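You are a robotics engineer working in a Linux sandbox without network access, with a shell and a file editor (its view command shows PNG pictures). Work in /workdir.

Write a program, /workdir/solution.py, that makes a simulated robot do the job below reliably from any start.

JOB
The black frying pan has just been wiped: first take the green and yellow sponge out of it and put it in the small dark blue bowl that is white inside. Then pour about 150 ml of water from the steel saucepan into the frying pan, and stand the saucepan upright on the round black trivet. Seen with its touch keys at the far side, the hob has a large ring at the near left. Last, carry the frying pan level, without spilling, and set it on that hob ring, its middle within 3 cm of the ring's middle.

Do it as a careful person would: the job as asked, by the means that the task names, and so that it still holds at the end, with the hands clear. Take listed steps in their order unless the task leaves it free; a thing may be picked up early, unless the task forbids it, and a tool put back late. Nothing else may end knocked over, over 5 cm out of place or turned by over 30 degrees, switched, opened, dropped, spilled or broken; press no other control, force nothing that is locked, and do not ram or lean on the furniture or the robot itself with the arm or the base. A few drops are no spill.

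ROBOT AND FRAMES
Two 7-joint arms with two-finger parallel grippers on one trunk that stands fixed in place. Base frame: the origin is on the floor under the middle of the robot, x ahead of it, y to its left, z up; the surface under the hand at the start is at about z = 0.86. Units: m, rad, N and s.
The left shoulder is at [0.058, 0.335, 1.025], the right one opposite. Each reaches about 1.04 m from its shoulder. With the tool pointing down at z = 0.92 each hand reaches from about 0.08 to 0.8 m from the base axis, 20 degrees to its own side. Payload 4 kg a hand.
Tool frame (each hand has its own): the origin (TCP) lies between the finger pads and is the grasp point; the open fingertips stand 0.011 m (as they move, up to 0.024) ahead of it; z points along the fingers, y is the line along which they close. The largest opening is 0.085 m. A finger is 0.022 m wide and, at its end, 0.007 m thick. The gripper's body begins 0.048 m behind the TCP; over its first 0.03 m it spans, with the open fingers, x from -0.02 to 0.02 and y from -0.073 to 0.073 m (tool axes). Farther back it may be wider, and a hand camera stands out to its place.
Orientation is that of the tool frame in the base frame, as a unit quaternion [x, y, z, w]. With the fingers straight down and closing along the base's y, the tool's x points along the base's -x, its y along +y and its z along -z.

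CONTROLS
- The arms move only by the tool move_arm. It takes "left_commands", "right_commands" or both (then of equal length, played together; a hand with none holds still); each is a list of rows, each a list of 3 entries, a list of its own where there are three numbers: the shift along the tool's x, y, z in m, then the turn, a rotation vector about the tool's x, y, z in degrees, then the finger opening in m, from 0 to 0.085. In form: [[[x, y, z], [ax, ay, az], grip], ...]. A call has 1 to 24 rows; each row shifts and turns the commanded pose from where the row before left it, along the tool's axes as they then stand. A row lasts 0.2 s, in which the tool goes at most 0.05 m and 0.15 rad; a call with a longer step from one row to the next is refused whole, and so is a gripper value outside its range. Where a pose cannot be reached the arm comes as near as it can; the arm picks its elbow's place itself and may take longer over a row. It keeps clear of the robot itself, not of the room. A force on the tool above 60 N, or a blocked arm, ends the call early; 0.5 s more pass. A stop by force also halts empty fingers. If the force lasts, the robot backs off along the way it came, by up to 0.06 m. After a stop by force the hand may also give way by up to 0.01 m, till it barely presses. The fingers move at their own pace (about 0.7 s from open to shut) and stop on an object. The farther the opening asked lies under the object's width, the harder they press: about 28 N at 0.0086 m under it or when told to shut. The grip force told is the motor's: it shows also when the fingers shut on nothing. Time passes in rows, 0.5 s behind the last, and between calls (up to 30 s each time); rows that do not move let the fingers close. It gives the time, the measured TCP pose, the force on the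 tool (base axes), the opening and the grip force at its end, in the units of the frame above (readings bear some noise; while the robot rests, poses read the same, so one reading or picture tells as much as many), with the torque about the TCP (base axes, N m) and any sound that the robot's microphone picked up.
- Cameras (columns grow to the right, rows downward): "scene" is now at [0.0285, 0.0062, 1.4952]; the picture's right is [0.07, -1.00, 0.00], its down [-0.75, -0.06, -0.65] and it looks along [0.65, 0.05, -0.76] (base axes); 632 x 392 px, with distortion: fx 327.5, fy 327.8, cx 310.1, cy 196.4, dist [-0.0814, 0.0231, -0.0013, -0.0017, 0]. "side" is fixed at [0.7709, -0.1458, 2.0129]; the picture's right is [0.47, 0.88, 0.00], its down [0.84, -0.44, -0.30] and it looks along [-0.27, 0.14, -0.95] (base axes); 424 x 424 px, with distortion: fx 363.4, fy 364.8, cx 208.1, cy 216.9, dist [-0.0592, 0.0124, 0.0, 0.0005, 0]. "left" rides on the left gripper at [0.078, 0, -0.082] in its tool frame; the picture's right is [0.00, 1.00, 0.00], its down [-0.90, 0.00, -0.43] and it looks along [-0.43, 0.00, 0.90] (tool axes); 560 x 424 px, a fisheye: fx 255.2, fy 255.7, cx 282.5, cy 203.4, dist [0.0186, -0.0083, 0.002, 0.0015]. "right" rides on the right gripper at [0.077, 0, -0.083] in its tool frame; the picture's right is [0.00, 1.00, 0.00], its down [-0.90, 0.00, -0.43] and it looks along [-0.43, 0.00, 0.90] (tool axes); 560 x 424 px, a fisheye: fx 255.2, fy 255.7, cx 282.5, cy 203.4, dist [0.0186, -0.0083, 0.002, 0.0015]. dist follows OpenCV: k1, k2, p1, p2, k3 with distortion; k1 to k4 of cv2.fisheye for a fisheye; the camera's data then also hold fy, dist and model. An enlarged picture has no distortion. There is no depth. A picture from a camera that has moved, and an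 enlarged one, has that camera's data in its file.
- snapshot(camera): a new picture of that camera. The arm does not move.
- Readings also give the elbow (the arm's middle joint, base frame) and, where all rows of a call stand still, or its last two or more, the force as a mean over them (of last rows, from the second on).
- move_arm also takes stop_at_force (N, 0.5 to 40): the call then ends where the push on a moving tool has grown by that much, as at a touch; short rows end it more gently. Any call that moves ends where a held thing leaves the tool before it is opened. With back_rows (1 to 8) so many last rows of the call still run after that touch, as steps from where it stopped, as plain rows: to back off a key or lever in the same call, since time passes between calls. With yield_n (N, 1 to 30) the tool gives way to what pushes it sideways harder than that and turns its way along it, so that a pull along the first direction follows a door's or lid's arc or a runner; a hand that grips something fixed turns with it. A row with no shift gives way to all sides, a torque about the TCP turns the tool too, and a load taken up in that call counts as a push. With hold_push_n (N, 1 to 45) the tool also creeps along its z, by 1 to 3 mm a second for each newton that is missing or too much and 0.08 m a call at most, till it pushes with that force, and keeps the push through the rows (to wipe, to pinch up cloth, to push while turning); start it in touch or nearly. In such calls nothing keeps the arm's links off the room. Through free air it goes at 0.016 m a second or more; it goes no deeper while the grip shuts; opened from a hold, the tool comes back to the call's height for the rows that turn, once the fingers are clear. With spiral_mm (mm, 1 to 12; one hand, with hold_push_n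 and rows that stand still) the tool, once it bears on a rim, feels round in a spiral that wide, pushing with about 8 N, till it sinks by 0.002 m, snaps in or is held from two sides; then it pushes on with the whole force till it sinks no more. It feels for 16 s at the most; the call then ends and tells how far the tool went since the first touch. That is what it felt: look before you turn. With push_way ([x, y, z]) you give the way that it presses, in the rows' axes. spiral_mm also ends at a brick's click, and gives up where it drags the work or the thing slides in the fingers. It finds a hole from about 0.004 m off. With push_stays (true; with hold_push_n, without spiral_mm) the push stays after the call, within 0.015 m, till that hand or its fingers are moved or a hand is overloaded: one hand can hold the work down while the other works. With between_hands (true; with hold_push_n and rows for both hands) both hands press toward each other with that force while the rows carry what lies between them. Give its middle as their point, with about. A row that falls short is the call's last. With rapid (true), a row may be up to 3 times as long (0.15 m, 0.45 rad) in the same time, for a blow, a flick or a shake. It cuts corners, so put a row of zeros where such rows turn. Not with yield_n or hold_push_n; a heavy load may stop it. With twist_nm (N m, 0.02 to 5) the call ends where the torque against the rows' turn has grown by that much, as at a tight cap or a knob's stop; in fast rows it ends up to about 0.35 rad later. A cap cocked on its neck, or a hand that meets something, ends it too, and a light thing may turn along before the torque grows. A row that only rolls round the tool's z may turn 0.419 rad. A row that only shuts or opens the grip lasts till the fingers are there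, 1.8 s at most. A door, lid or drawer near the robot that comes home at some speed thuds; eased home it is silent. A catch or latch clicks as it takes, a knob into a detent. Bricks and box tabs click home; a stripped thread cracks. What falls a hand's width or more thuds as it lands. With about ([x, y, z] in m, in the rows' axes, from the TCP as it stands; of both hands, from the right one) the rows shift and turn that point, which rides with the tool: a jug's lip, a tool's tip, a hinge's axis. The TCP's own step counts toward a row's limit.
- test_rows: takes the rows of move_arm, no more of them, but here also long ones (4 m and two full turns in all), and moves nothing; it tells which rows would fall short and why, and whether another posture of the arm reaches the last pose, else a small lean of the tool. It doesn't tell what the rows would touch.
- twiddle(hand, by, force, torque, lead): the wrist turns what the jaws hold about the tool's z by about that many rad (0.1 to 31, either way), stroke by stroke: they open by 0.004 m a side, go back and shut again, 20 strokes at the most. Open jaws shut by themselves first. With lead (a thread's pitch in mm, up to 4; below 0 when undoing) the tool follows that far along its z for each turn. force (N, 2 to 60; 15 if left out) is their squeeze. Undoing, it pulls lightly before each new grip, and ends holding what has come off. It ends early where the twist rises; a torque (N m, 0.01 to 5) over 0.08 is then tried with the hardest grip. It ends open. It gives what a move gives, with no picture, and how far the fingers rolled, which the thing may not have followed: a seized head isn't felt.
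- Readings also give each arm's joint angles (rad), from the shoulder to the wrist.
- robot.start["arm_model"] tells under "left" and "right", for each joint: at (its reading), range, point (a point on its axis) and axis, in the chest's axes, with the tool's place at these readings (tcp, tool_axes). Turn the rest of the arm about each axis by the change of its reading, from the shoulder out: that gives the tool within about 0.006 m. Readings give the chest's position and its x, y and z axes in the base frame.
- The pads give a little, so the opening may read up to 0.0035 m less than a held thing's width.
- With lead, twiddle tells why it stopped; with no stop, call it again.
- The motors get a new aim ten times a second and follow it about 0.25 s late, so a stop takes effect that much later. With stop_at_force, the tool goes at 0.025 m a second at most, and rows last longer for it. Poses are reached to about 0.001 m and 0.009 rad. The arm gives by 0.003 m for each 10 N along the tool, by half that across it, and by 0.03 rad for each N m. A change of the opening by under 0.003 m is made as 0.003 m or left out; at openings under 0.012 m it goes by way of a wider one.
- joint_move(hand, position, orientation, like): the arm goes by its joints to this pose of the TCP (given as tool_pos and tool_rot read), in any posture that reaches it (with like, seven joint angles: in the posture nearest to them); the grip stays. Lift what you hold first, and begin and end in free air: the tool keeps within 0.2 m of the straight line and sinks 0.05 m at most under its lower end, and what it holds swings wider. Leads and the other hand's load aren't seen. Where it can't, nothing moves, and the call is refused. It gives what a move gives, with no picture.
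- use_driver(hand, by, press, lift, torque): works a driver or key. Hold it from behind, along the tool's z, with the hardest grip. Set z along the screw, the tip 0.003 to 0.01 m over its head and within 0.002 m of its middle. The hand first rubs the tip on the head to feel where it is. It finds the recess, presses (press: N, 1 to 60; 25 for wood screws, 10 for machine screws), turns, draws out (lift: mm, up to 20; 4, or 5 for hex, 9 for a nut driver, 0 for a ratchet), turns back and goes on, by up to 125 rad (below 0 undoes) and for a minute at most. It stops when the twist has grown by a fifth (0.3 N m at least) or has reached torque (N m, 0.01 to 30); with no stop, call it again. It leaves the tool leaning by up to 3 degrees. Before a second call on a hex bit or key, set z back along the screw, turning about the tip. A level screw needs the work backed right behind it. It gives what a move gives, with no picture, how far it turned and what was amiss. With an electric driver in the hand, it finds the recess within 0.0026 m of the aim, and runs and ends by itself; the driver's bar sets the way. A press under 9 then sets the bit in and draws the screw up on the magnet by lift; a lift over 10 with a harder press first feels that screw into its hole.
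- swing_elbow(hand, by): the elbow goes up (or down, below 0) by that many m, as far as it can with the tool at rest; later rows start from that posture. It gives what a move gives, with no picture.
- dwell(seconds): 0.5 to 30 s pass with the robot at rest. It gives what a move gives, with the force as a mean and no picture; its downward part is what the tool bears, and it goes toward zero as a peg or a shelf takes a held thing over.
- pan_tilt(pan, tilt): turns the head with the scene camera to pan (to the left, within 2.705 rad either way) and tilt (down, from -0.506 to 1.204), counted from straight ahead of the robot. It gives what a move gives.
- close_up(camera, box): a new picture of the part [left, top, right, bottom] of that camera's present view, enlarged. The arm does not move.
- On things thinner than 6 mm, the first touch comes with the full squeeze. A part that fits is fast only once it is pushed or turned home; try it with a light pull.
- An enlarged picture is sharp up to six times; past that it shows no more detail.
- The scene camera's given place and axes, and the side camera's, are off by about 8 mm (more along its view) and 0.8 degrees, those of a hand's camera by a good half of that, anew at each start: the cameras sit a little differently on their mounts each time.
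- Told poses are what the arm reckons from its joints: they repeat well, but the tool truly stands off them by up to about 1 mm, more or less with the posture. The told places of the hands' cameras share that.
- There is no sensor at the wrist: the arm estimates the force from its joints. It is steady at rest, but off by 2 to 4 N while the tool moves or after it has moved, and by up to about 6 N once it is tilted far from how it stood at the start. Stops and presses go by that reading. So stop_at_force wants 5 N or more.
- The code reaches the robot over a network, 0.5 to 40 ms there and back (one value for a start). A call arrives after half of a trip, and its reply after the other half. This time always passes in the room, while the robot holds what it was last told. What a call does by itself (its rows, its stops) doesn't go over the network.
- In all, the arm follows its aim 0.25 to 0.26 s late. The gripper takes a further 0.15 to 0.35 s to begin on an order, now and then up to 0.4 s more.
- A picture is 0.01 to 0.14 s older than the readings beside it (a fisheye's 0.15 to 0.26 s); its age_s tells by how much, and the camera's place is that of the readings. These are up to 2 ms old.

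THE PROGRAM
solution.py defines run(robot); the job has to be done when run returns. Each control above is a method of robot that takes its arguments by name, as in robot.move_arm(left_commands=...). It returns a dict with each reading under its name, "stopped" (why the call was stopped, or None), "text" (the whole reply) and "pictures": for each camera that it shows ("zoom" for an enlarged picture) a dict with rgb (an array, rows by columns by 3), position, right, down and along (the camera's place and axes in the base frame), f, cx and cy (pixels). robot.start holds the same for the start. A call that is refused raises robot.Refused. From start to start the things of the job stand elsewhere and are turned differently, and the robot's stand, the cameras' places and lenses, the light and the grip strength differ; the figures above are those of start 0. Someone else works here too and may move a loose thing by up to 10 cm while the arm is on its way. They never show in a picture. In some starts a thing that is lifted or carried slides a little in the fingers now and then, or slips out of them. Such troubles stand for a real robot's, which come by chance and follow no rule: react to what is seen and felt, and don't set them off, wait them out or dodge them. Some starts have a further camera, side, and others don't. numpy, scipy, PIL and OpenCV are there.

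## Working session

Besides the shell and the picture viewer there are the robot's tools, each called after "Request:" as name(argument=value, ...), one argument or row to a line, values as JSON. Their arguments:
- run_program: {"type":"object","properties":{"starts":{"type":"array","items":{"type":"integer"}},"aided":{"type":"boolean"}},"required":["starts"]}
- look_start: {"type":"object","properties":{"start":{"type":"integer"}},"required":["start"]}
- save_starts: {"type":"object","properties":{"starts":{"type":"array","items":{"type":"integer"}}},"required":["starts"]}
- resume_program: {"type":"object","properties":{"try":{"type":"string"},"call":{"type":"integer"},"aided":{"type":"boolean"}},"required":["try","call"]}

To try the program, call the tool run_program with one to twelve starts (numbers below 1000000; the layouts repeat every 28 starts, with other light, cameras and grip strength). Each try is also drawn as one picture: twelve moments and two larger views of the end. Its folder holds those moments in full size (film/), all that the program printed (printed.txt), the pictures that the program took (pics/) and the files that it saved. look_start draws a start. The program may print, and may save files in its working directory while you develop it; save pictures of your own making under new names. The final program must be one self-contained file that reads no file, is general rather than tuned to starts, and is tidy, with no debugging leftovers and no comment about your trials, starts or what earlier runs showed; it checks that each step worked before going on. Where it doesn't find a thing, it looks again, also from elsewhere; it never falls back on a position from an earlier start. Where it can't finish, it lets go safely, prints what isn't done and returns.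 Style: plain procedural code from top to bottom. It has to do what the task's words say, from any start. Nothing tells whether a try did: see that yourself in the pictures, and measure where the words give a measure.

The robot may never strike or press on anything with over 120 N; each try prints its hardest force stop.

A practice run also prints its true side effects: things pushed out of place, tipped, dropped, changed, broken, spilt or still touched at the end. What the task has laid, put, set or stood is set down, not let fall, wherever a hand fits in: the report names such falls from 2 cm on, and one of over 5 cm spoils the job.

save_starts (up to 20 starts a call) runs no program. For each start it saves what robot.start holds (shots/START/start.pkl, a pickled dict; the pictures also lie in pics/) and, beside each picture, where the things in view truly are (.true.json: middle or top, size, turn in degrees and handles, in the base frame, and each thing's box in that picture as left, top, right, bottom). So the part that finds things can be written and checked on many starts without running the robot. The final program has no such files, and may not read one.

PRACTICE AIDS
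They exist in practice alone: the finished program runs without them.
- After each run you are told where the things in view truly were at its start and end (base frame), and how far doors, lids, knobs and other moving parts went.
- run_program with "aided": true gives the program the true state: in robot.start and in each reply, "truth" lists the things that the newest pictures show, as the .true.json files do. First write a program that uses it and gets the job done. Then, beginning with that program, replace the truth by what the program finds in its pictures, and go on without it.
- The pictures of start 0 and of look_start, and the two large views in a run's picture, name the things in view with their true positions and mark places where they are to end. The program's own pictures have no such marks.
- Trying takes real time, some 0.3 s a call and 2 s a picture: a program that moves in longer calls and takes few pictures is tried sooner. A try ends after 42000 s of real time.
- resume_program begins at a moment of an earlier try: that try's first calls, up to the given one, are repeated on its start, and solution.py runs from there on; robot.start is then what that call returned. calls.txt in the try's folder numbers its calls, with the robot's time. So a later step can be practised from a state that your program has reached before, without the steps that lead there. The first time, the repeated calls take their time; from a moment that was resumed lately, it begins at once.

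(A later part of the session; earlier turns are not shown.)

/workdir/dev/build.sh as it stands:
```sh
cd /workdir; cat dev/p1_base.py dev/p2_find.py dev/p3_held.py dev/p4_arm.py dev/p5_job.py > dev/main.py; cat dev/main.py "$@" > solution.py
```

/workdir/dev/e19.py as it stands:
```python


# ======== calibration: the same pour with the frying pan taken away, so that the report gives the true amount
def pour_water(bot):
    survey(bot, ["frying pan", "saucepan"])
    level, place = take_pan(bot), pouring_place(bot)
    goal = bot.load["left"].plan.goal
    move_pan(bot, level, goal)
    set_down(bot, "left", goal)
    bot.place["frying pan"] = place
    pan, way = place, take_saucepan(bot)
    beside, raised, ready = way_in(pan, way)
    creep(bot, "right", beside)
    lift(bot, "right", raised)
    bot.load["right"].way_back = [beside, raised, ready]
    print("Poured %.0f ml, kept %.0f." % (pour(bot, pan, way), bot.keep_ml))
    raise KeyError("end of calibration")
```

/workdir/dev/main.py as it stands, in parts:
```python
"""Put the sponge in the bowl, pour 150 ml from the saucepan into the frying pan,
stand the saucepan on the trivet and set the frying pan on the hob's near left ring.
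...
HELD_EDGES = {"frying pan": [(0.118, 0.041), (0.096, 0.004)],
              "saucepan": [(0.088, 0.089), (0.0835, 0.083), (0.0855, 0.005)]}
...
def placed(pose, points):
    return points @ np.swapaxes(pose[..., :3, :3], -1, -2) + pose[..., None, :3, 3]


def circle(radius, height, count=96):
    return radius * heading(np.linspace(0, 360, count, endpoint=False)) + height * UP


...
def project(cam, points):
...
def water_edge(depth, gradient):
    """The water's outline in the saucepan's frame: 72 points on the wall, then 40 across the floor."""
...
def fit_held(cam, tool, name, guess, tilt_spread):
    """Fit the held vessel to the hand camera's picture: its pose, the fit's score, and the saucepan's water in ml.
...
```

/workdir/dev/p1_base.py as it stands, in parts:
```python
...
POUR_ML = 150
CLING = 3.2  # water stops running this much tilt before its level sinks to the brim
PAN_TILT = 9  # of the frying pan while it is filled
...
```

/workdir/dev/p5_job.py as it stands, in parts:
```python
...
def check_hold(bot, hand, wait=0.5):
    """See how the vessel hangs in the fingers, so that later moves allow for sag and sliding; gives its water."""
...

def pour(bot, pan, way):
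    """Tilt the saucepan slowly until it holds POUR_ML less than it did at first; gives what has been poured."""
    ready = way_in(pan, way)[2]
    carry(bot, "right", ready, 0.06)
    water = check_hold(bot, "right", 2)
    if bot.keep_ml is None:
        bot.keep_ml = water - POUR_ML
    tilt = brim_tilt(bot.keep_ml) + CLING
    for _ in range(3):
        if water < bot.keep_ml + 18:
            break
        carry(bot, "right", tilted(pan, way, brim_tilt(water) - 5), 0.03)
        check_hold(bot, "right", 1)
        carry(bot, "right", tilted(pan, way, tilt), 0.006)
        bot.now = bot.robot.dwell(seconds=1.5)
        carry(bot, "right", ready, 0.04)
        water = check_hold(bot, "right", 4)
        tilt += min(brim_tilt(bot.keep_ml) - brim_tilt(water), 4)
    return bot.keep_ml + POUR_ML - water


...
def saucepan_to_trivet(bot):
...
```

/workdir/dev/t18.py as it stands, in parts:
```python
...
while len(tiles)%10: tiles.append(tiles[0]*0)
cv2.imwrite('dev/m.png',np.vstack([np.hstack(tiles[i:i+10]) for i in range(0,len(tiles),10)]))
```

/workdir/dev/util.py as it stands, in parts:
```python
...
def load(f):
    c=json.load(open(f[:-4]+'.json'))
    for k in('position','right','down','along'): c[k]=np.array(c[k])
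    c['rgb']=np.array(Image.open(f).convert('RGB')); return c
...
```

```bash
cd /workdir; cat > dev/mkml.py <<'E'
import glob,pickle,numpy as np
V0={140:481,141:397,142:351,143:371,146:477,147:483,148:373,149:416,150:413,151:439}
K={140:297,141:216,142:183,147:297,148:209,151:244}
D=[]
for d in sorted(glob.glob('runs/027_*')+glob.glob('runs/03[123]_*')):
    s=int(d.split('start')[1])
    if s not in V0: continue
    L=pickle.load(open(d+'/log.pkl','rb')); top=0; n=0
    for i,e in enumerate(L):
        for c in e['calls']:
            if c[0]=='held' and c[1]=='saucepan':
                tilt=np.degrees(np.arccos(min(1,c[3][2,2]))); after=tilt<top-4; top=max(top,tilt)
                true=(K[s] if '031' in d else None) if after else V0[s]
                t=[t for t in e['truth'] or [] if t['name']=='saucepan']
                D.append(dict(id='%s:%d'%(d[5:],i),start=s,cam=e['cam'],tool=c[2],guess=c[3],tilt=tilt,after=after,true=true,standing=n==0,truth=t[0] if t else None)); n+=1
pickle.dump(D,open('dev/ml.pkl','wb')); print(len(D))
E
python3 dev/mkml.py; cat > dev/t20.py <<'E'
import sys,pickle,numpy as np,cv2
sys.path.insert(0,'dev')
import main; from main import *
D=[d for d in pickle.load(open('dev/ml.pkl','rb')) if 26<d['tilt']<30 and d['id'].split(':')[0]+('a' if d['after'] else '') in sys.argv[1:]]
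tiles=[]; m=main.maximise; last={}
def mx(*a): last['x']=m(*a); return last['x']
main.maximise=mx
for d in D:
    pose,sc,ml=fit_held(d['cam'],d['tool'],'saucepan',d['guess'],0.02); x=last['x']
    raw=cv2.resize(d['cam']['rgb'][...,::-1],None,fx=2,fy=2,interpolation=cv2.INTER_CUBIC); im=raw.copy()
    g=pose[2,:2]/pose[2,2]+x[6:]
    for pts,col in [(circle(r,h,96),(0,0,255)) for r,h in HELD_EDGES['saucepan']]+[(water_edge(x[None,5:6],g[None])[0],(255,0,0))]:
        for u,v in project(d['cam'],placed(pose,pts))*2+.5: cv2.circle(im,(int(u),int(v)),1,col,-1)
    u,v=(project(d['cam'],placed(pose,circle(.088,.089)))*2).T; u0=int(np.clip((u.min()+u.max())/2-250,0,620)); v0=int(np.clip(v.min()-10,0,200))
    cv2.putText(im,'%s %.0f/%s'%(d['id'],ml,d['true']),(u0+5,v0+20),0,.6,(0,255,255),2)
    print(d['id'],round(ml),d['true'],np.round(x*1000,1))
    tiles.append(np.vstack([raw[v0:v0+620,u0:u0+500],im[v0:v0+620,u0:u0+500]]))
cv2.imwrite('dev/m.png',np.hstack(tiles))
E
sh dev/build.sh; python3 dev/t20.py 031_start140 031_start140a 031_start148
python3 - <<'E'
import glob,pickle
for d in sorted(glob.glob('/workdir/runs/027_*')+glob.glob('/workdir/runs/022_*')):
    L=pickle.load(open(d+'/log.pkl','rb')); print(d[-3:],[round(min(e['now'][h+'_elbow'][2] for e in L),2) for h in('left','right')],end='; ')
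E
```

```text
243
031_start140:28 450 481 [  0.9   1.  -16.1  -9.6  -7.4  17.8  -7.3  -3.7]
031_start140:30 298 297 [ -0.    1.9 -12.7   3.2   6.2   7.7   2.2   8.5]
031_start148:27 366 373 [ 0.7  0.4 -0.5 -2.2 -0.7 12.4 -0.8  7.3]
110 [1.38, 1.28]; 111 [1.37, 1.24]; 112 [1.27, 1.32]; 113 [1.21, 1.28]; 114 [1.38, 1.29]; 115 [1.24, 1.31]; 116 [1.39, 1.3]; 117 [1.39, 1.3]; 118 [1.38, 1.24]; 119 [1.35, 1.27]; 120 [1.39, 1.24]; 121 [1.37, 1.27]; 140 [1.27, 1.3]; 141 [1.22, 1.29]; 142 [1.37, 1.3]; 143 [1.39, 1.28]; 144 [1.39, 1.29]; 145 [1.39, 1.29]; 146 [1.37, 1.24]; 147 [1.35, 1.25]; 148 [1.39, 1.26]; 149 [1.37, 1.27]; 150 [1.35, 1.24]; 151 [1.38, 1.27]; 
```

View /workdir/dev/m.png

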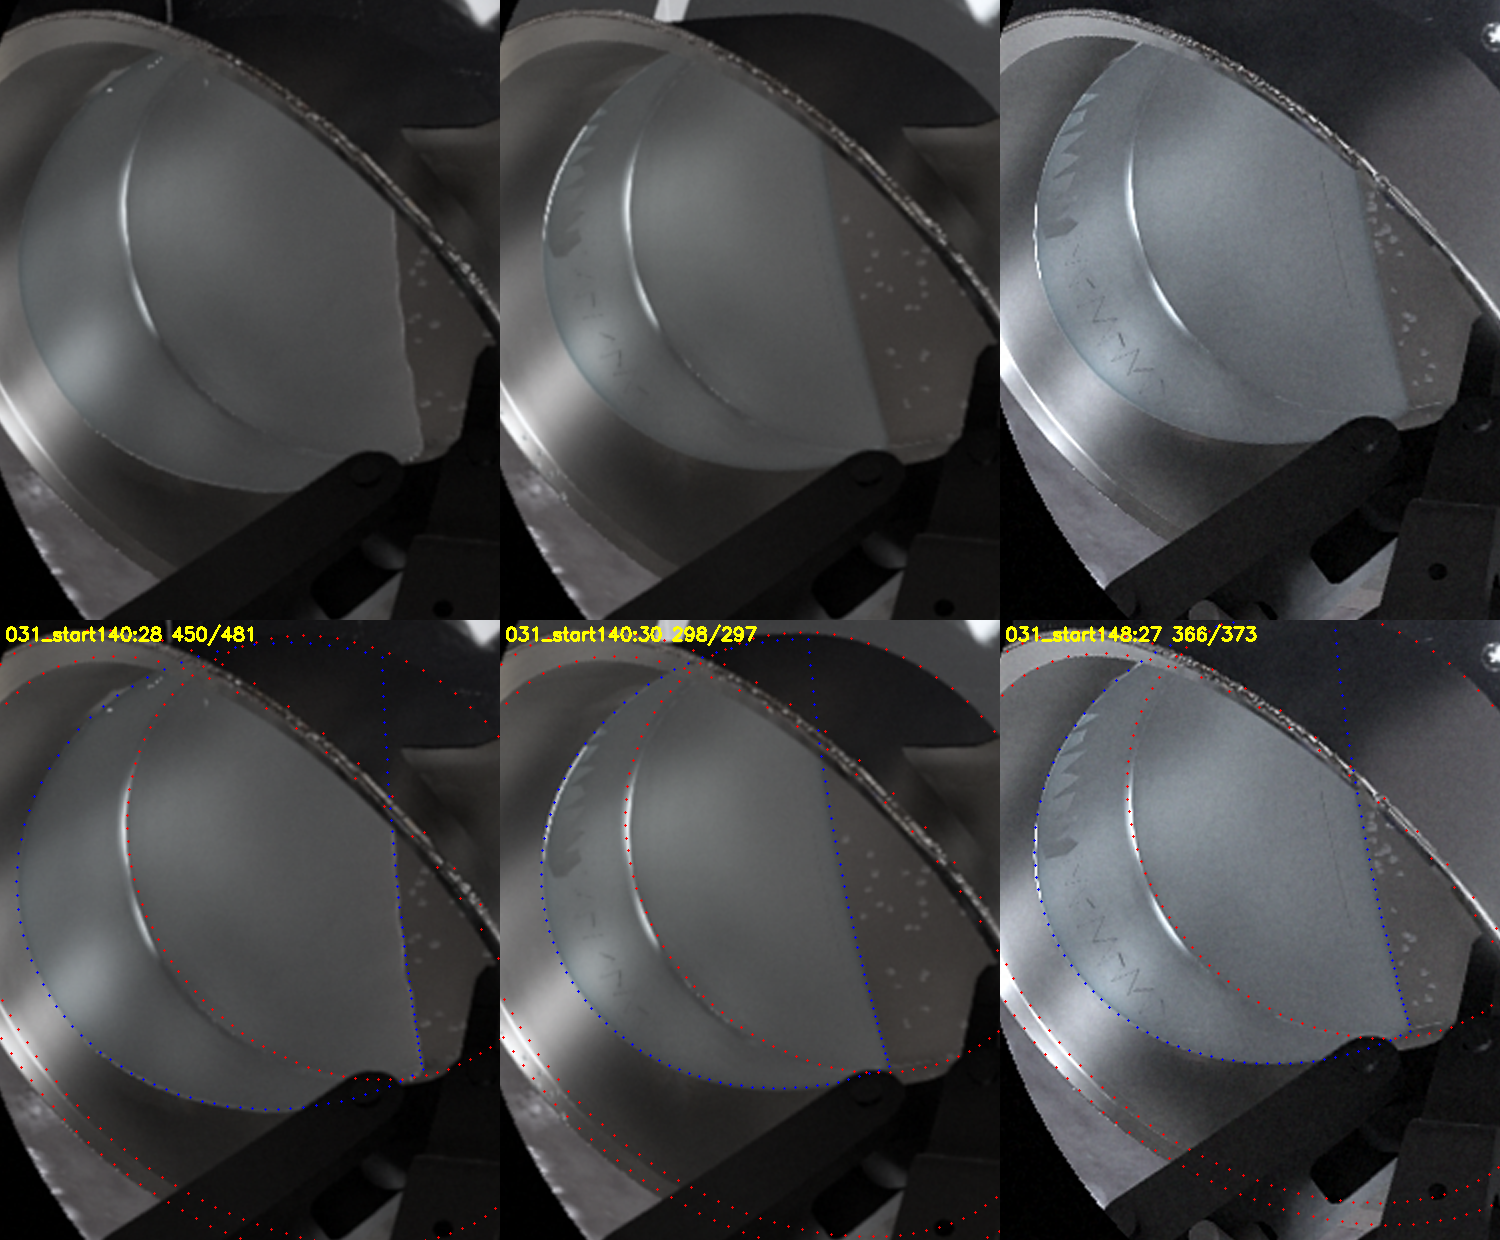

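```bash
cd /workdir; python3 - <<'E'
p='dev/p5_job.py'; s=open(p).read()
s=s.replace('''def pour(bot, pan, way):''','''def settled_ml(bot):
    """The water in the held saucepan; it reads low until it has come to rest."""
    return np.median([check_hold(bot, "right", wait) for wait in (4, 3, 2)])


def pour(bot, pan, way):''')
s=s.replace('water = check_hold(bot, "right", 2)','water = settled_ml(bot)').replace('water = check_hold(bot, "right", 4)','water = settled_ml(bot)')
open(p,'w').write(s)
E
sed -i 's/^CLING = 3.2 /CLING = 2.9 /' dev/p1_base.py
python3 - <<'E'
p='/workdir/dev/e19.py'; s=open(p).read()
s=s.replace('''    raise KeyError("end of calibration")\n''','''    bot.load.clear()\n    globals()["park_both"] = lambda bot: None\ndef saucepan_to_trivet(bot): pass\npan_to_ring = saucepan_to_trivet\n''')
open(p,'w').write(s)
E
sh dev/build.sh dev/hook.py dev/e19.py
```

```text
(no output)
```

Request:
run_program(
  starts=[140,141,142,146,150,151],
  aided=true,
)

```text
start 140: the program ran to its end; ended at 240 s after 108 calls; force stops 0; side effects: spilled 173 ml or g; saucepan is still touched; something was spilt; picture: runs/034_start140/film.png
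truly, at the start (base frame, m): sponge middle [0.596, 0.074, 0.886]; navy flowered bowl middle [0.939, 0.106, 0.89], turned 13.0 degrees; saucepan middle [0.59, -0.303, 0.909], turned -90.0 degrees; frying pan middle [0.621, 0.145, 0.903], turned 70.0 degrees; trivet top [0.331, -0.236, 0.878], turned -46.0 degrees; hob back right ring top [0.398, 0.37, 0.866], turned 90.0 degrees; trivet middle [0.331, -0.236, 0.869], turned -46.0 degrees; meat pie middle [0.448, -0.472, 0.881], turned 90.0 degrees
truly, at the end (base frame, m): sponge middle [0.952, 0.103, 0.915]; navy flowered bowl middle [0.939, 0.106, 0.89], turned 13.0 degrees; saucepan middle [0.557, 0.153, 1.051], turned 83.0 degrees; frying pan middle [0.431, 0.449, 0.903], turned 78.0 degrees; trivet top [0.331, -0.236, 0.878], turned -46.0 degrees; hob back right ring top [0.398, 0.37, 0.866], turned 90.0 degrees; hob minus key middle [0.764, 0.132, 0.866], slid to -0.0 (shut 0.0, open 0.002); hob power key middle [0.764, 0.092, 0.866], slid to -0.0 (shut 0.0, open 0.002); hob plus key middle [0.764, 0.172, 0.866], slid to -0.0 (shut 0.0, open 0.002); hob one zone key middle [0.764, 0.232, 0.866], slid to -0.0 (shut 0.0, open 0.002); hob two zone key middle [0.764, 0.272, 0.866], slid to -0.0 (shut 0.0, open 0.002); hob three zone key middle [0.764, 0.312, 0.866], slid to -0.0 (shut 0.0, open 0.002); hob four zone key middle [0.764, 0.352, 0.866], slid to -0.0 (shut 0.0, open 0.002)
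truly, parts that move: hob power key slides from 0 (shut) to 2 (open) mm: -0 at the start, -0 to -0 on the way, -0 at the end; hob minus key slides from 0 (shut) to 2 (open) mm: -0 at the start, -0 to -0 on the way, -0 at the end; hob plus key slides from 0 (shut) to 2 (open) mm: -0 at the start, -0 to -0 on the way, -0 at the end; hob one zone key slides from 0 (shut) to 2 (open) mm: -0 at the start, -0 to -0 on the way, -0 at the end; hob two zone key slides from 0 (shut) to 2 (open) mm: -0 at the start, -0 to -0 on the way, -0 at the end; hob three zone key slides from 0 (shut) to 2 (open) mm: -0 at the start, -0 to -0 on the way, -0 at the end; hob four zone key slides from 0 (shut) to 2 (open) mm: -0 at the start, -0 to -0 on the way, -0 at the end
Poured 149 ml, kept 307.
The job is done.

start 141: the program ran to its end; ended at 238 s after 111 calls; force stops 0; side effects: spilled 149 ml or g; saucepan is still touched; something was spilt; picture: runs/034_start141/film.png
truly, at the start (base frame, m): sponge middle [0.596, 0.074, 0.886]; navy flowered bowl middle [0.952, -0.038, 0.89], turned -144.0 degrees; saucepan middle [0.77, -0.329, 0.909], turned 18.0 degrees; frying pan middle [0.621, 0.145, 0.903], turned 70.0 degrees; trivet top [0.326, -0.199, 0.878], turned 13.0 degrees; hob back right ring top [0.398, 0.37, 0.866], turned 90.0 degrees; trivet middle [0.326, -0.199, 0.869], turned 13.0 degrees
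truly, at the end (base frame, m): sponge middle [0.961, -0.043, 0.913]; navy flowered bowl middle [0.952, -0.038, 0.89], turned -144.0 degrees; saucepan middle [0.623, 0.098, 1.054], turned 7.0 degrees; frying pan middle [0.423, 0.442, 0.903], turned 70.0 degrees; trivet top [0.326, -0.199, 0.878], turned 13.0 degrees; hob back right ring top [0.398, 0.37, 0.866], turned 90.0 degrees; hob minus key middle [0.764, 0.132, 0.866], slid to -0.0 (shut 0.0, open 0.002); hob plus key middle [0.764, 0.172, 0.866], slid to -0.0 (shut 0.0, open 0.002); hob power key middle [0.764, 0.092, 0.866], slid to -0.0 (shut 0.0, open 0.002); hob one zone key middle [0.764, 0.232, 0.866], slid to -0.0 (shut 0.0, open 0.002); hob two zone key middle [0.764, 0.272, 0.866], slid to -0.0 (shut 0.0, open 0.002); hob three zone key middle [0.764, 0.312, 0.866], slid to -0.0 (shut 0.0, open 0.002); hob four zone key middle [0.764, 0.352, 0.866], slid to -0.0 (shut 0.0, open 0.002)
truly, parts that move: hob power key slides from 0 (shut) to 2 (open) mm: -0 at the start, -0 to -0 on the way, -0 at the end; hob minus key slides from 0 (shut) to 2 (open) mm: -0 at the start, -0 to -0 on the way, -0 at the end; hob plus key slides from 0 (shut) to 2 (open) mm: -0 at the start, -0 to -0 on the way, -0 at the end; hob three zone key slides from 0 (shut) to 2 (open) mm: -0 at the start, -0 to -0 on the way, -0 at the end; hob four zone key slides from 0 (shut) to 2 (open) mm: -0 at the start, -0 to -0 on the way, -0 at the end; hob one zone key slides from 0 (shut) to 2 (open) mm: -0 at the start, -0 to -0 on the way, -0 at the end; hob two zone key slides from 0 (shut) to 2 (open) mm: -0 at the start, -0 to -0 on the way, -0 at the end
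Poured 147 ml, kept 244.
The job is done.

start 142: the program ran to its end; ended at 243 s after 108 calls; force stops 0; side effects: spilled 158 ml or g; saucepan is still touched; something was spilt; picture: runs/034_start142/film.png
truly, at the start (base frame, m): sponge middle [0.596, 0.025, 0.886]; navy flowered bowl middle [0.891, -0.307, 0.89], turned 50.0 degrees; saucepan middle [0.59, -0.353, 0.909], turned -90.0 degrees; frying pan middle [0.621, 0.095, 0.903], turned 70.0 degrees; trivet top [0.358, -0.259, 0.878], turned -98.0 degrees; hob back right ring top [0.398, 0.32, 0.866], turned 90.0 degrees; trivet middle [0.358, -0.259, 0.869], turned -98.0 degrees; meat pie middle [0.448, -0.522, 0.881], turned 90.0 degrees; hob one zone key middle [0.764, 0.182, 0.866], slid to -0.0 (shut 0.0, open 0.002); hob plus key middle [0.764, 0.122, 0.866], slid to -0.0 (shut 0.0, open 0.002); hob two zone key middle [0.764, 0.222, 0.866], slid to -0.0 (shut 0.0, open 0.002); hob minus key middle [0.764, 0.082, 0.866], slid to -0.0 (shut 0.0, open 0.002)
truly, at the end (base frame, m): sponge middle [0.907, -0.306, 0.916]; navy flowered bowl middle [0.891, -0.307, 0.89], turned 50.0 degrees; saucepan middle [0.626, 0.09, 1.059], turned 74.0 degrees; frying pan middle [0.423, 0.395, 0.903], turned 73.0 degrees; trivet top [0.358, -0.259, 0.878], turned -98.0 degrees; hob back right ring top [0.398, 0.32, 0.866], turned 90.0 degrees; hob power key middle [0.764, 0.042, 0.866], slid to -0.0 (shut 0.0, open 0.002); hob minus key middle [0.764, 0.082, 0.866], slid to -0.0 (shut 0.0, open 0.002); hob plus key middle [0.764, 0.122, 0.866], slid to -0.0 (shut 0.0, open 0.002); hob one zone key middle [0.764, 0.182, 0.866], slid to -0.0 (shut 0.0, open 0.002);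 hob two zone key middle [0.764, 0.222, 0.866], slid to -0.0 (shut 0.0, open 0.002); hob three zone key middle [0.764, 0.262, 0.866], slid to -0.0 (shut 0.0, open 0.002); hob four zone key middle [0.764, 0.302, 0.866], slid to -0.0 (shut 0.0, open 0.002)
truly, parts that move: hob one zone key slides from 0 (shut) to 2 (open) mm: -0 at the start, -0 to -0 on the way, -0 at the end; hob plus key slides from 0 (shut) to 2 (open) mm: -0 at the start, -0 to -0 on the way, -0 at the end; hob two zone key slides from 0 (shut) to 2 (open) mm: -0 at the start, -0 to -0 on the way, -0 at the end; hob minus key slides from 0 (shut) to 2 (open) mm: -0 at the start, -0 to -0 on the way, -0 at the end; hob power key slides from 0 (shut) to 2 (open) mm: -0 at the start, -0 to -0 on the way, -0 at the end; hob three zone key slides from 0 (shut) to 2 (open) mm: -0 at the start, -0 to -0 on the way, -0 at the end; hob four zone key slides from 0 (shut) to 2 (open) mm: -0 at the start, -0 to -0 on the way, -0 at the end
Poured 155 ml, kept 195.
The job is done.

start 146: the program ran to its end; ended at 237 s after 108 calls; force stops 0; side effects: spilled 190 ml or g; saucepan is still touched; something was spilt; picture: runs/034_start146/film.png
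truly, at the start (base frame, m): sponge middle [0.596, 0.074, 0.886]; navy flowered bowl middle [0.982, -0.171, 0.89], turned 135.0 degrees; saucepan middle [0.59, -0.303, 0.909], turned -90.0 degrees; frying pan middle [0.621, 0.145, 0.903], turned 70.0 degrees; trivet top [0.374, -0.263, 0.878], turned 78.0 degrees; hob back right ring top [0.398, 0.37, 0.866], turned 90.0 degrees; trivet middle [0.374, -0.263, 0.869], turned 78.0 degrees
truly, at the end (base frame, m): sponge middle [0.997, -0.169, 0.916]; navy flowered bowl middle [0.982, -0.171, 0.89], turned 135.0 degrees; saucepan middle [0.566, 0.149, 1.055], turned 81.0 degrees; frying pan middle [0.43, 0.437, 0.903], turned 70.0 degrees; trivet top [0.374, -0.263, 0.878], turned 78.0 degrees; hob back right ring top [0.398, 0.37, 0.866], turned 90.0 degrees; hob minus key middle [0.764, 0.132, 0.866], slid to -0.0 (shut 0.0, open 0.002); hob power key middle [0.764, 0.092, 0.866], slid to -0.0 (shut 0.0, open 0.002); hob plus key middle [0.764, 0.172, 0.866], slid to -0.0 (shut 0.0, open 0.002); hob one zone key middle [0.764, 0.232, 0.866], slid to -0.0 (shut 0.0, open 0.002); hob two zone key middle [0.764, 0.272, 0.866], slid to -0.0 (shut 0.0, open 0.002); hob three zone key middle [0.764, 0.312, 0.866], slid to -0.0 (shut 0.0, open 0.002); hob four zone key middle [0.764, 0.352, 0.866], slid to -0.0 (shut 0.0, open 0.002)
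truly, parts that move: hob power key slides from 0 (shut) to 2 (open) mm: -0 at the start, -0 to -0 on the way, -0 at the end; hob minus key slides from 0 (shut) to 2 (open) mm: -0 at the start, -0 to -0 on the way, -0 at the end; hob plus key slides from 0 (shut) to 2 (open) mm: -0 at the start, -0 to -0 on the way, -0 at the end; hob one zone key slides from 0 (shut) to 2 (open) mm: -0 at the start, -0 to -0 on the way, -0 at the end; hob two zone key slides from 0 (shut) to 2 (open) mm: -0 at the start, -0 to -0 on the way, -0 at the end; hob three zone key slides from 0 (shut) to 2 (open) mm: -0 at the start, -0 to -0 on the way, -0 at the end; hob four zone key slides from 0 (shut) to 2 (open) mm: -0 at the start, -0 to -0 on the way, -0 at the end
Poured 158 ml, kept 288.
The job is done.

start 150: the program ran to its end; ended at 241 s after 111 calls; force stops 0; side effects: spilled 173 ml or g; saucepan is still touched; something was spilt; picture: runs/034_start150/film.png
truly, at the start (base frame, m): sponge middle [0.646, 0.025, 0.886]; navy flowered bowl middle [0.959, -0.259, 0.89], turned 19.0 degrees; saucepan middle [0.727, -0.349, 0.909], turned 83.0 degrees; frying pan middle [0.671, 0.095, 0.903], turned 70.0 degrees; trivet top [0.392, -0.259, 0.878], turned 77.0 degrees; hob back right ring top [0.448, 0.32, 0.866], turned 90.0 degrees; trivet middle [0.392, -0.259, 0.869], turned 77.0 degrees; meat pie middle [0.498, -0.522, 0.881], turned 90.0 degrees; hob plus key middle [0.814, 0.122, 0.866], slid to -0.0 (shut 0.0, open 0.002); hob minus key middle [0.814, 0.082, 0.866], slid to -0.0 (shut 0.0, open 0.002)
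truly, at the end (base frame, m): sponge middle [0.974, -0.257, 0.915]; navy flowered bowl middle [0.959, -0.259, 0.89], turned 19.0 degrees; saucepan middle [0.665, 0.019, 1.052], turned 1.0 degrees; frying pan middle [0.477, 0.384, 0.903], turned 73.0 degrees; trivet top [0.392, -0.259, 0.878], turned 77.0 degrees; hob back right ring top [0.448, 0.32, 0.866], turned 90.0 degrees; hob power key middle [0.814, 0.042, 0.866], slid to -0.0 (shut 0.0, open 0.002); hob minus key middle [0.814, 0.082, 0.866], slid to -0.0 (shut 0.0, open 0.002); hob plus key middle [0.814, 0.122, 0.866], slid to -0.0 (shut 0.0, open 0.002); hob one zone key middle [0.814, 0.182, 0.866], slid to -0.0 (shut 0.0, open 0.002); hob two zone key middle [0.814, 0.222, 0.866], slid to -0.0 (shut 0.0, open 0.002); hob three zone key middle [0.814, 0.262, 0.866], slid to -0.0 (shut 0.0, open 0.002); hob four zone key middle [0.814, 0.302, 0.866], slid to -0.0 (shut 0.0, open 0.002); trivet middle [0.392, -0.259, 0.869], turned 77.0 degrees
truly, parts that move: hob plus key slides from 0 (shut) to 2 (open) mm: -0 at the start, -0 to -0 on the way, -0 at the end; hob minus key slides from 0 (shut) to 2 (open) mm: -0 at the start, -0 to -0 on the way, -0 at the end; hob one zone key slides from 0 (shut) to 2 (open) mm: -0 at the start, -0 to -0 on the way, -0 at the end; hob two zone key slides from 0 (shut) to 2 (open) mm: -0 at the start, -0 to -0 on the way, -0 at the end; hob power key slides from 0 (shut) to 2 (open) mm: -0 at the start, -0 to -0 on the way, -0 at the end; hob three zone key slides from 0 (shut) to 2 (open) mm: -0 at the start, -0 to -0 on the way, -0 at the end; hob four zone key slides from 0 (shut) to 2 (open) mm: -0 at the start, -0 to -0 on the way, -0 at the end
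Poured 141 ml, kept 228.
The job is done.

start 151: the program ran to its end; ended at 305 s after 146 calls; force stops 0; side effects: spilled 183 ml or g; saucepan is still touched; something was spilt; picture: runs/034_start151/film.png
truly, at the start (base frame, m): sponge middle [0.596, 0.025, 0.886]; navy flowered bowl middle [0.923, -0.379, 0.89], turned -20.0 degrees; saucepan middle [0.59, -0.353, 0.909], turned -90.0 degrees; frying pan middle [0.621, 0.095, 0.903], turned 70.0 degrees; trivet top [0.363, -0.302, 0.878], turned 175.0 degrees; hob back right ring top [0.398, 0.32, 0.866], turned 90.0 degrees; trivet middle [0.363, -0.302, 0.869], turned 175.0 degrees; meat pie middle [0.448, -0.522, 0.881], turned 90.0 degrees
truly, at the end (base frame, m): sponge middle [0.937, -0.379, 0.915]; navy flowered bowl middle [0.923, -0.379, 0.89], turned -20.0 degrees; saucepan middle [0.612, 0.093, 1.056], turned 75.0 degrees; frying pan middle [0.418, 0.392, 0.903], turned 72.0 degrees; trivet top [0.363, -0.302, 0.878], turned 175.0 degrees; hob back right ring top [0.398, 0.32, 0.866], turned 90.0 degrees; hob power key middle [0.764, 0.042, 0.866], slid to -0.0 (shut 0.0, open 0.002); hob minus key middle [0.764, 0.082, 0.866], slid to -0.0 (shut 0.0, open 0.002); hob plus key middle [0.764, 0.122, 0.866], slid to -0.0 (shut 0.0, open 0.002); hob one zone key middle [0.764, 0.182, 0.866], slid to -0.0 (shut 0.0, open 0.002); hob two zone key middle [0.764, 0.222, 0.866], slid to -0.0 (shut 0.0, open 0.002); hob three zone key middle [0.764, 0.262, 0.866], slid to -0.0 (shut 0.0, open 0.002); hob four zone key middle [0.764, 0.302, 0.866], slid to -0.0 (shut 0.0, open 0.002)
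truly, parts that move: hob three zone key slides from 0 (shut) to 2 (open) mm: -0 at the start, -0 to -0 on the way, -0 at the end; hob four zone key slides from 0 (shut) to 2 (open) mm: -0 at the start, -0 to -0 on the way, -0 at the end; hob power key slides from 0 (shut) to 2 (open) mm: -0 at the start, -0 to -0 on the way, -0 at the end; hob minus key slides from 0 (shut) to 2 (open) mm: -0 at the start, -0 to -0 on the way, -0 at the end; hob plus key slides from 0 (shut) to 2 (open) mm: -0 at the start, -0 to -0 on the way, -0 at the end; hob one zone key slides from 0 (shut) to 2 (open) mm: -0 at the start, -0 to -0 on the way, -0 at the end; hob two zone key slides from 0 (shut) to 2 (open) mm: -0 at the start, -0 to -0 on the way, -0 at the end
While pouring the water: the frying pan has slid too far in the fingers.
While pouring the water: the frying pan has slid too far in the fingers.
Poured 152 ml, kept 256.
The job is done.
```

```bash
cd /workdir && ls && ls dev && ls runs | tail -50 && wc -l dev/p*.py
```

```text
dev
pics
runs
shots
solution.py
start0
b1.py
b2.py
b3.py
b4.py
b5.py
b6.py
brief.py
build.sh
e1.py
e10.py
e11.py
e12.py
e13.py
e14.py
e15.py
e16.py
e17.py
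e18.py
e19.py
e2.py
e20.py
e3.py
e4.py
e5.py
e6.py
e7.py
e8.py
e9.py
geo.py
good.pkl
held.pkl
held2.pkl
hook.py
k1.py
k2.py
kin.py
lib0.py
lib1.py
m.png
m2.png
main.py
mkheld.py
mkheld2.py
mkml.py
ml.pkl
mont.py
old
ov0.png
ov12.png
ov18.png
ov24.png
ov30.png
ov36.png
ov6.png
overview.py
overview.txt
p1_base.py
p2_find.py
p3_held.py
p3b.py
p4_arm.py
p5_job.py
pics.py
q3.py
q4.py
survey.py
t1.py
t10.py
t11.py
t12.py
t13.py
t14.py
t15.py
t16.py
t17.py
t18.py
t19.py
t2.py
t20.py
t3.py
t4.py
t5.py
t6.py
t7.py
t8.py
t9.py
table.py
tq.py
util.py
zooms.py
026_start134
026_start32
026_start56
027_start140
027_start141
027_start142
027_start143
027_start144
027_start145
027_start146
027_start147
027_start148
027_start149
027_start150
027_start151
028_start147
029_start147
030_start147
031_start140
031_start141
031_start142
031_start147
031_start148
031_start151
032_start140
032_start141
032_start142
032_start143
032_start144
032_start145
032_start146
032_start147
032_start148
032_start149
032_start150
032_start151
033_start140
033_start141
033_start142
033_start143
033_start146
033_start147
033_start148
033_start151
034_start140
034_start141
034_start142
034_start146
034_start150
034_start151
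  163 dev/p1_base.py
   82 dev/p2_find.py
  101 dev/p3_held.py
  101 dev/p3b.py
  195 dev/p4_arm.py
  509 dev/p5_job.py
   11 dev/pics.py
 1162 total
```

```bash
cd /workdir && cat dev/p1_base.py dev/p3_held.py
```

```text
"""Put the sponge in the bowl, pour 150 ml from the saucepan into the frying pan,
stand the saucepan on the trivet and set the frying pan on the hob's near left ring.

Poses are 4 x 4 matrices in the base frame; angles are in degrees unless said otherwise.
"""
from itertools import product
from types import SimpleNamespace

import cv2
import numpy as np
from scipy.spatial.transform import Rotation

UP = np.array([0.0, 0.0, 1.0])
HANDS = ("left", "right")
COUNTER, HOB, TRIVET_TOP = 0.860, 0.866, 0.878
POUR_ML = 150
CLING = 2.9  # water stops running this much tilt before its level sinks to the brim
PAN_TILT = 9  # of the frying pan while it is filled
RING_SPACING = 0.295  # from the hob's left rings to its right ones

# Round things: the height they stand on, and their circular edges as (radius, height above that), the rim first.
FOOT = {"ring": HOB, "frying pan": HOB, "saucepan": COUNTER, "bowl": COUNTER, "trivet": COUNTER}
EDGES = {"ring": [(0.089, 0.0)],
         "frying pan": [(0.118, 0.041), (0.095, 0.005)],
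         "saucepan": [(0.088, 0.089), (0.0835, 0.083)],
         "bowl": [(0.0545, 0.060)],
         "trivet": [(0.089, 0.017), (0.079, 0.017)]}
# A vessel's edges as the hand that holds it sees them: the rim, its inner edge if it has one, and the base.
HELD_EDGES = {"frying pan": [(0.118, 0.041), (0.096, 0.004)],
              "saucepan": [(0.088, 0.089), (0.0835, 0.083), (0.0855, 0.005)]}
# The ends of each handle's middle line, as (radius, height).
HANDLE = {"frying pan": [(0.135, 0.043), (0.265, 0.066)], "saucepan": [(0.105, 0.075), (0.25, 0.093)]}
# The least scores for a thing sought anywhere, and for one sought near its last place.
CLEARLY = {"ring": 0.55, "frying pan": 0.55, "saucepan": 0.45, "bowl": 0.62, "trivet": 0.33, "sponge": 0}
PARTLY = {"ring": 0.4, "frying pan": 0.3, "saucepan": 0.25, "bowl": 0.33, "trivet": 0.3, "sponge": 0}
HELD_CLEARLY = 0.25
PLAY = {"standing": 0.006, "frying pan": 0.006, "saucepan": 0.02}  # how freely a gripped vessel tilts, in rad
SLIDE_LIMIT = {"frying pan": 0.012, "saucepan": 0.02}  # a vessel that has slid farther is gripped anew
POT_RADIUS, POT_FLOOR = 0.0835, 0.0035  # the saucepan's inside
POT_SAG = 2.8  # how far it droops when it is held by its rim
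CARRY_HEIGHT = 0.897  # of its base: low, but clear of the trivet
SPONGE_HEIGHT = 0.030

WRIST, REACH = 0.3095, 0.730  # from the wrist to the TCP; from the shoulder to the wrist at most
PARKED = np.array([-0.95, 0.25, 0.0, 1.2, 0.0, 1.45, 0.0])
HOVER = 1.06  # the TCP's height for a look from above
# The gripper as balls in the tool frame: x, y, z, radius.
GRIPPER = np.array([[0, 0.03, 0.005, 0.015], [0, -0.03, 0.005, 0.015], [0, 0.05, -0.06, 0.025], [0, -0.05, -0.06, 0.025],
                    [0.078, 0, -0.095, 0.03], [0, 0, -0.11, 0.042], [0, 0, -0.17, 0.048], [0, 0, -0.24, 0.055],
                    [0, 0, -0.31, 0.065]])


# ---------------------------------------------------------------- geometry

def unit(v):
    return v / (np.linalg.norm(v, axis=-1, keepdims=True) + 1e-12)


def heading(angle):
    a = np.radians(angle)
    return np.stack([np.cos(a), np.sin(a), 0 * a], -1)


def azimuth(v):
    return np.degrees(np.arctan2(v[1], v[0]))


def apart(a, b):
    return np.hypot(a[0] - b[0], a[1] - b[1])


def shift(v):
    pose = np.eye(4)
    pose[:3, 3] = v
    return pose


def turn(axis, angle):
    pose = np.eye(4)
    pose[:3, :3] = Rotation.from_euler(axis, angle, degrees=True).as_matrix()
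    return pose


def placed(pose, points):
    return points @ np.swapaxes(pose[..., :3, :3], -1, -2) + pose[..., None, :3, 3]


def circle(radius, height, count=96):
    return radius * heading(np.linspace(0, 360, count, endpoint=False)) + height * UP


def disc(radius, height, count=200):
    k = np.arange(count)
    return radius * np.sqrt((k[:, None] + 0.5) / count) * heading(137.5 * k) + height * UP


def maximise(score, start, spread, rounds=20):
    """Evolution strategy; score takes a batch of parameter rows."""
    random = np.random.default_rng(0)
    mean, covariance = np.array(start, float), np.diag(np.square(spread))
    for _ in range(rounds):
        trials = random.multivariate_normal(mean, covariance, 240)
        steps = trials[np.argsort(-score(trials))[:30]] - mean
        mean = mean + steps.mean(0)
        covariance = 0.4 * covariance + 0.6 * steps.T @ steps / len(steps)
    return mean


# ---------------------------------------------------------------- pictures

def project(cam, points):
    x, y, z = np.moveaxis((points - cam["position"]) @ np.array([cam["right"], cam["down"], cam["along"]]).T, -1, 0)
    d = cam.get("dist", np.zeros(5))
    if cam.get("model") == "fisheye":
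        r = np.hypot(x, y) + 1e-9
        t = np.arctan2(r, z)
        k = t * np.polyval([d[3], d[2], d[1], d[0], 1], t * t) / r
        x, y = x * k, y * k
    else:
        x, y = x / np.maximum(z, 0.01), y / np.maximum(z, 0.01)
        r2 = np.minimum(x * x + y * y, 2.0)
        k = np.polyval([d[4], d[1], d[0], 1], r2)
        x, y = (x * k + 2 * d[2] * x * y + d[3] * (r2 + 2 * x * x),
                y * k + 2 * d[3] * x * y + d[2] * (r2 + 2 * y * y))
    return np.stack([cam["f"] * x + cam["cx"], cam.get("fy", cam["f"]) * y + cam["cy"]], -1)


def sample(image, pixels):
    rows = pixels.reshape(-1, pixels.shape[-2], 2).astype(np.float32)
    parts = [cv2.remap(image, part, None, cv2.INTER_LINEAR) for part in np.array_split(rows, len(rows) // 30000 + 1)]
    return np.concatenate(parts).reshape(pixels.shape[:-1] + image.shape[2:])


def brightness(cam):
    return np.log(cam["rgb"].mean(2, dtype=np.float32) + 15)


def slopes(image, blur):
    return np.dstack(np.gradient(cv2.GaussianBlur(image, (0, 0), blur))[::-1])


def edge_field(cam, blur):
    """Edge direction as a double-angle vector, of length near 1 on clear edges and lines."""
    gx, gy = np.moveaxis(slopes(brightness(cam), blur), -1, 0)
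    if cam.get("model") == "fisheye":  # leave out the black border
        rows, columns = np.indices(gx.shape)
        gx, gy = np.array([gx, gy]) * (np.hypot(columns - cam["cx"], rows - cam["cy"]) < 1.13 * cam["f"] - 3 * blur)
    tensor = cv2.GaussianBlur(np.dstack([gx * gx - gy * gy, 2 * gx * gy, gx * gx + gy * gy]), (0, 0), blur)
    return tensor[..., :2] / (tensor[..., 2:] + (0.04 / blur) ** 2)


def normals(pixels):
    return unit(np.gradient(pixels, axis=-2))[..., ::-1] * [1, -1]


def edge_match(cam, field, curves):
    """For each point of the curves, how well an edge in the picture runs along it (-1 to 1)."""
    pixels = project(cam, curves)
    nx, ny = np.moveaxis(normals(pixels), -1, 0)
    found = sample(field, pixels)
    return found[..., 0] * (nx * nx - ny * ny) + found[..., 1] * 2 * nx * ny


# ---------------------------------------------------------------- things in the hand

def in_sight(cam, tool, points):
    """Which points lie in the hand camera's picture and are not behind the shut fingers."""
    pixels = project(cam, points)
    inside = np.linalg.norm(pixels - [cam["cx"], cam["cy"]], axis=-1) < 1.1 * cam["f"]
    inside &= (pixels > 3).all(-1) & (pixels < np.array(cam["rgb"].shape[1::-1]) - 4).all(-1)
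    eye, points = (cam["position"] - tool[:3, 3]) @ tool[:3, :3], (points - tool[:3, 3]) @ tool[:3, :3]
    part = (0.013 - eye[0]) / (points[..., 0] - eye[0])
    _, y, z = np.moveaxis(eye + part[..., None] * (points - eye), -1, 0)
    behind = (part > 0) & (part < 1) & (z < 0.03) & (abs(y) < np.where(z < -0.008, 0.018 - 1.5 * z, 0.018))
    return inside & ~behind


def past_rim(eye, points, name):
    """How far outside the vessel's rim the lines of sight to the points pass; all in the vessel's frame."""
    radius, height = EDGES[name][0]
    crossing = points + (eye - points) * (height - points[..., 2:]) / (eye[..., 2:] - points[..., 2:])
    return np.linalg.norm(crossing[..., :2], axis=-1) - radius


def wedge_ml(depth, slope):
    """Water in the saucepan whose surface is depth above the floor's middle and tilted by slope."""
    x = (np.arange(400) / 200 - 0.9975) * POT_RADIUS
    return 1e6 * 2 * POT_RADIUS * np.mean(2 * np.sqrt(POT_RADIUS ** 2 - x * x) * np.maximum(depth - x * slope, 0))


def brim_tilt(ml):
    """The tilt at which the saucepan begins to run over when it holds this much."""
    tilts = np.arange(80.0, 5.0, -1.0)
    radius, height = EDGES["saucepan"][0]
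    brims = [wedge_ml(height - POT_FLOOR - radius * slope, slope) for slope in np.tan(np.radians(tilts))]
    return float(np.interp(ml, brims, tilts))


def water_edge(depth, gradient):
    """The water's outline in the saucepan's frame: 72 points on the wall, then 40 across the floor."""
    slope, uphill = np.linalg.norm(gradient, axis=1)[:, None] + 1e-6, azimuth(gradient.T)[:, None]
    end = np.degrees(np.arccos(np.clip(depth / slope / POT_RADIUS, -1, 1)))
    wall = POT_RADIUS * heading(uphill + end + (180 - end) * np.linspace(0, 2, 72))
    points = np.hstack([wall, np.linspace(wall[:, -1], wall[:, 0], 42, axis=1)[:, 1:-1]])
    points[..., 2] = POT_FLOOR + depth - (points[..., :2] * gradient[:, None]).sum(-1)
    return points


def fit_held(cam, tool, name, guess, tilt_spread):
    """Fit the held vessel to the hand camera's picture: its pose, the fit's score, and the saucepan's water in ml.

    The unknowns are a shift along the tool's axes, two tilts about the grip, and the water's depth and slosh.
    """
    spread = np.array([0.005, 0.005, 0.009, tilt_spread, tilt_spread, 0.1, 0.012, 0.012])
    grip = np.linalg.solve(guess, tool[:, 3])[:3]
    curves = np.array([circle(r, h, 128) for r, h in HELD_EDGES[name]])
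    blue_green = np.log(cam["rgb"].astype(np.float32) + 8) @ np.float32([-1, 0.5, 0.5])

    def poses(x):
        found = np.tile(guess, (len(x), 1, 1))
        found[:, :3, :3] = guess[:3, :3] @ Rotation.from_rotvec(x[:, 3:5] @ np.eye(3)[:2]).as_matrix()
        found[:, :3, 3] = placed(tool, x[:, :3]) - found[:, :3, :3] @ grip
        return found

    def gradient(pose, x):
        return pose[..., 2, :2] / pose[..., 2, 2:3] + x[..., 6:]

    def eyes(pose):
        return (cam["position"] - pose[:, None, :3, 3]) @ pose[:, :3, :3]

    def outline(x):
        pose = poses(x)
        eye, points = eyes(pose), placed(pose[:, None], curves)
        seen, past = 1.0 * in_sight(cam, tool, points), past_rim(eye[:, None], curves, name)
        outer_side = (curves[-1] * (eye - curves[-1]))[..., :2].sum(-1) > 0
        seen[:, 1:-1] *= past[:, 1:-1] < -0.004
        seen[:, -1] *= 0.3 * (past[:, -1] < -0.004) + (past[:, -1] > 0.005) * outer_side  # faint under water
        return (edge_match(cam, field, points) * seen).sum((1, 2)) / (0.5 * seen.sum((1, 2)) + 100)

    def water(x):
        pose = poses(x)
        inner = water_edge(x[:, 5:6], gradient(pose, x))
        points = placed(pose, inner)
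        pixels = project(cam, points)
        seen = (past_rim(eyes(pose), inner, name) < -0.004) & in_sight(cam, tool, points)
        seen[:, 72:] &= np.linalg.norm(inner[:, 71] - inner[:, 0], axis=-1)[:, None] > 0.04
        each = np.tanh((sample(tint, pixels) * normals(pixels)).sum(-1)) + 0.5 * edge_match(cam, field, points)
        return (each * seen).sum(1) / (0.5 * seen.sum(1) + 35)

    def likely(x):
        return sum(part(x) for part in parts) - 0.004 * ((x / spread) ** 2).sum(1)

    x, parts = np.zeros(8), [outline]
    for blur, reach in ((3.5, 1.2), (2.5, 0.7), (1.3, 0.3)):
        field, tint = edge_field(cam, blur), 40 * blur * slopes(blue_green, 1.2 * blur)
        x = maximise(likely, x, reach * spread * np.r_[np.ones(5), 0.04, 1, 1], 14)
        if name == "saucepan" and water not in parts:
            trials = np.tile(np.r_[x[:5], 0, 0, 0], (250, 1))
            trials[:, 5] = np.linspace(0.005, EDGES[name][1][1], 250) - POT_RADIUS * np.linalg.norm(gradient(guess, x))
            x, parts = trials[water(trials).argmax()], [outline, water]
    pose = poses(x[None])[0]
    return pose, np.mean([part(x[None]) for part in parts]), wedge_ml(x[5], np.linalg.norm(gradient(pose, x)))
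```

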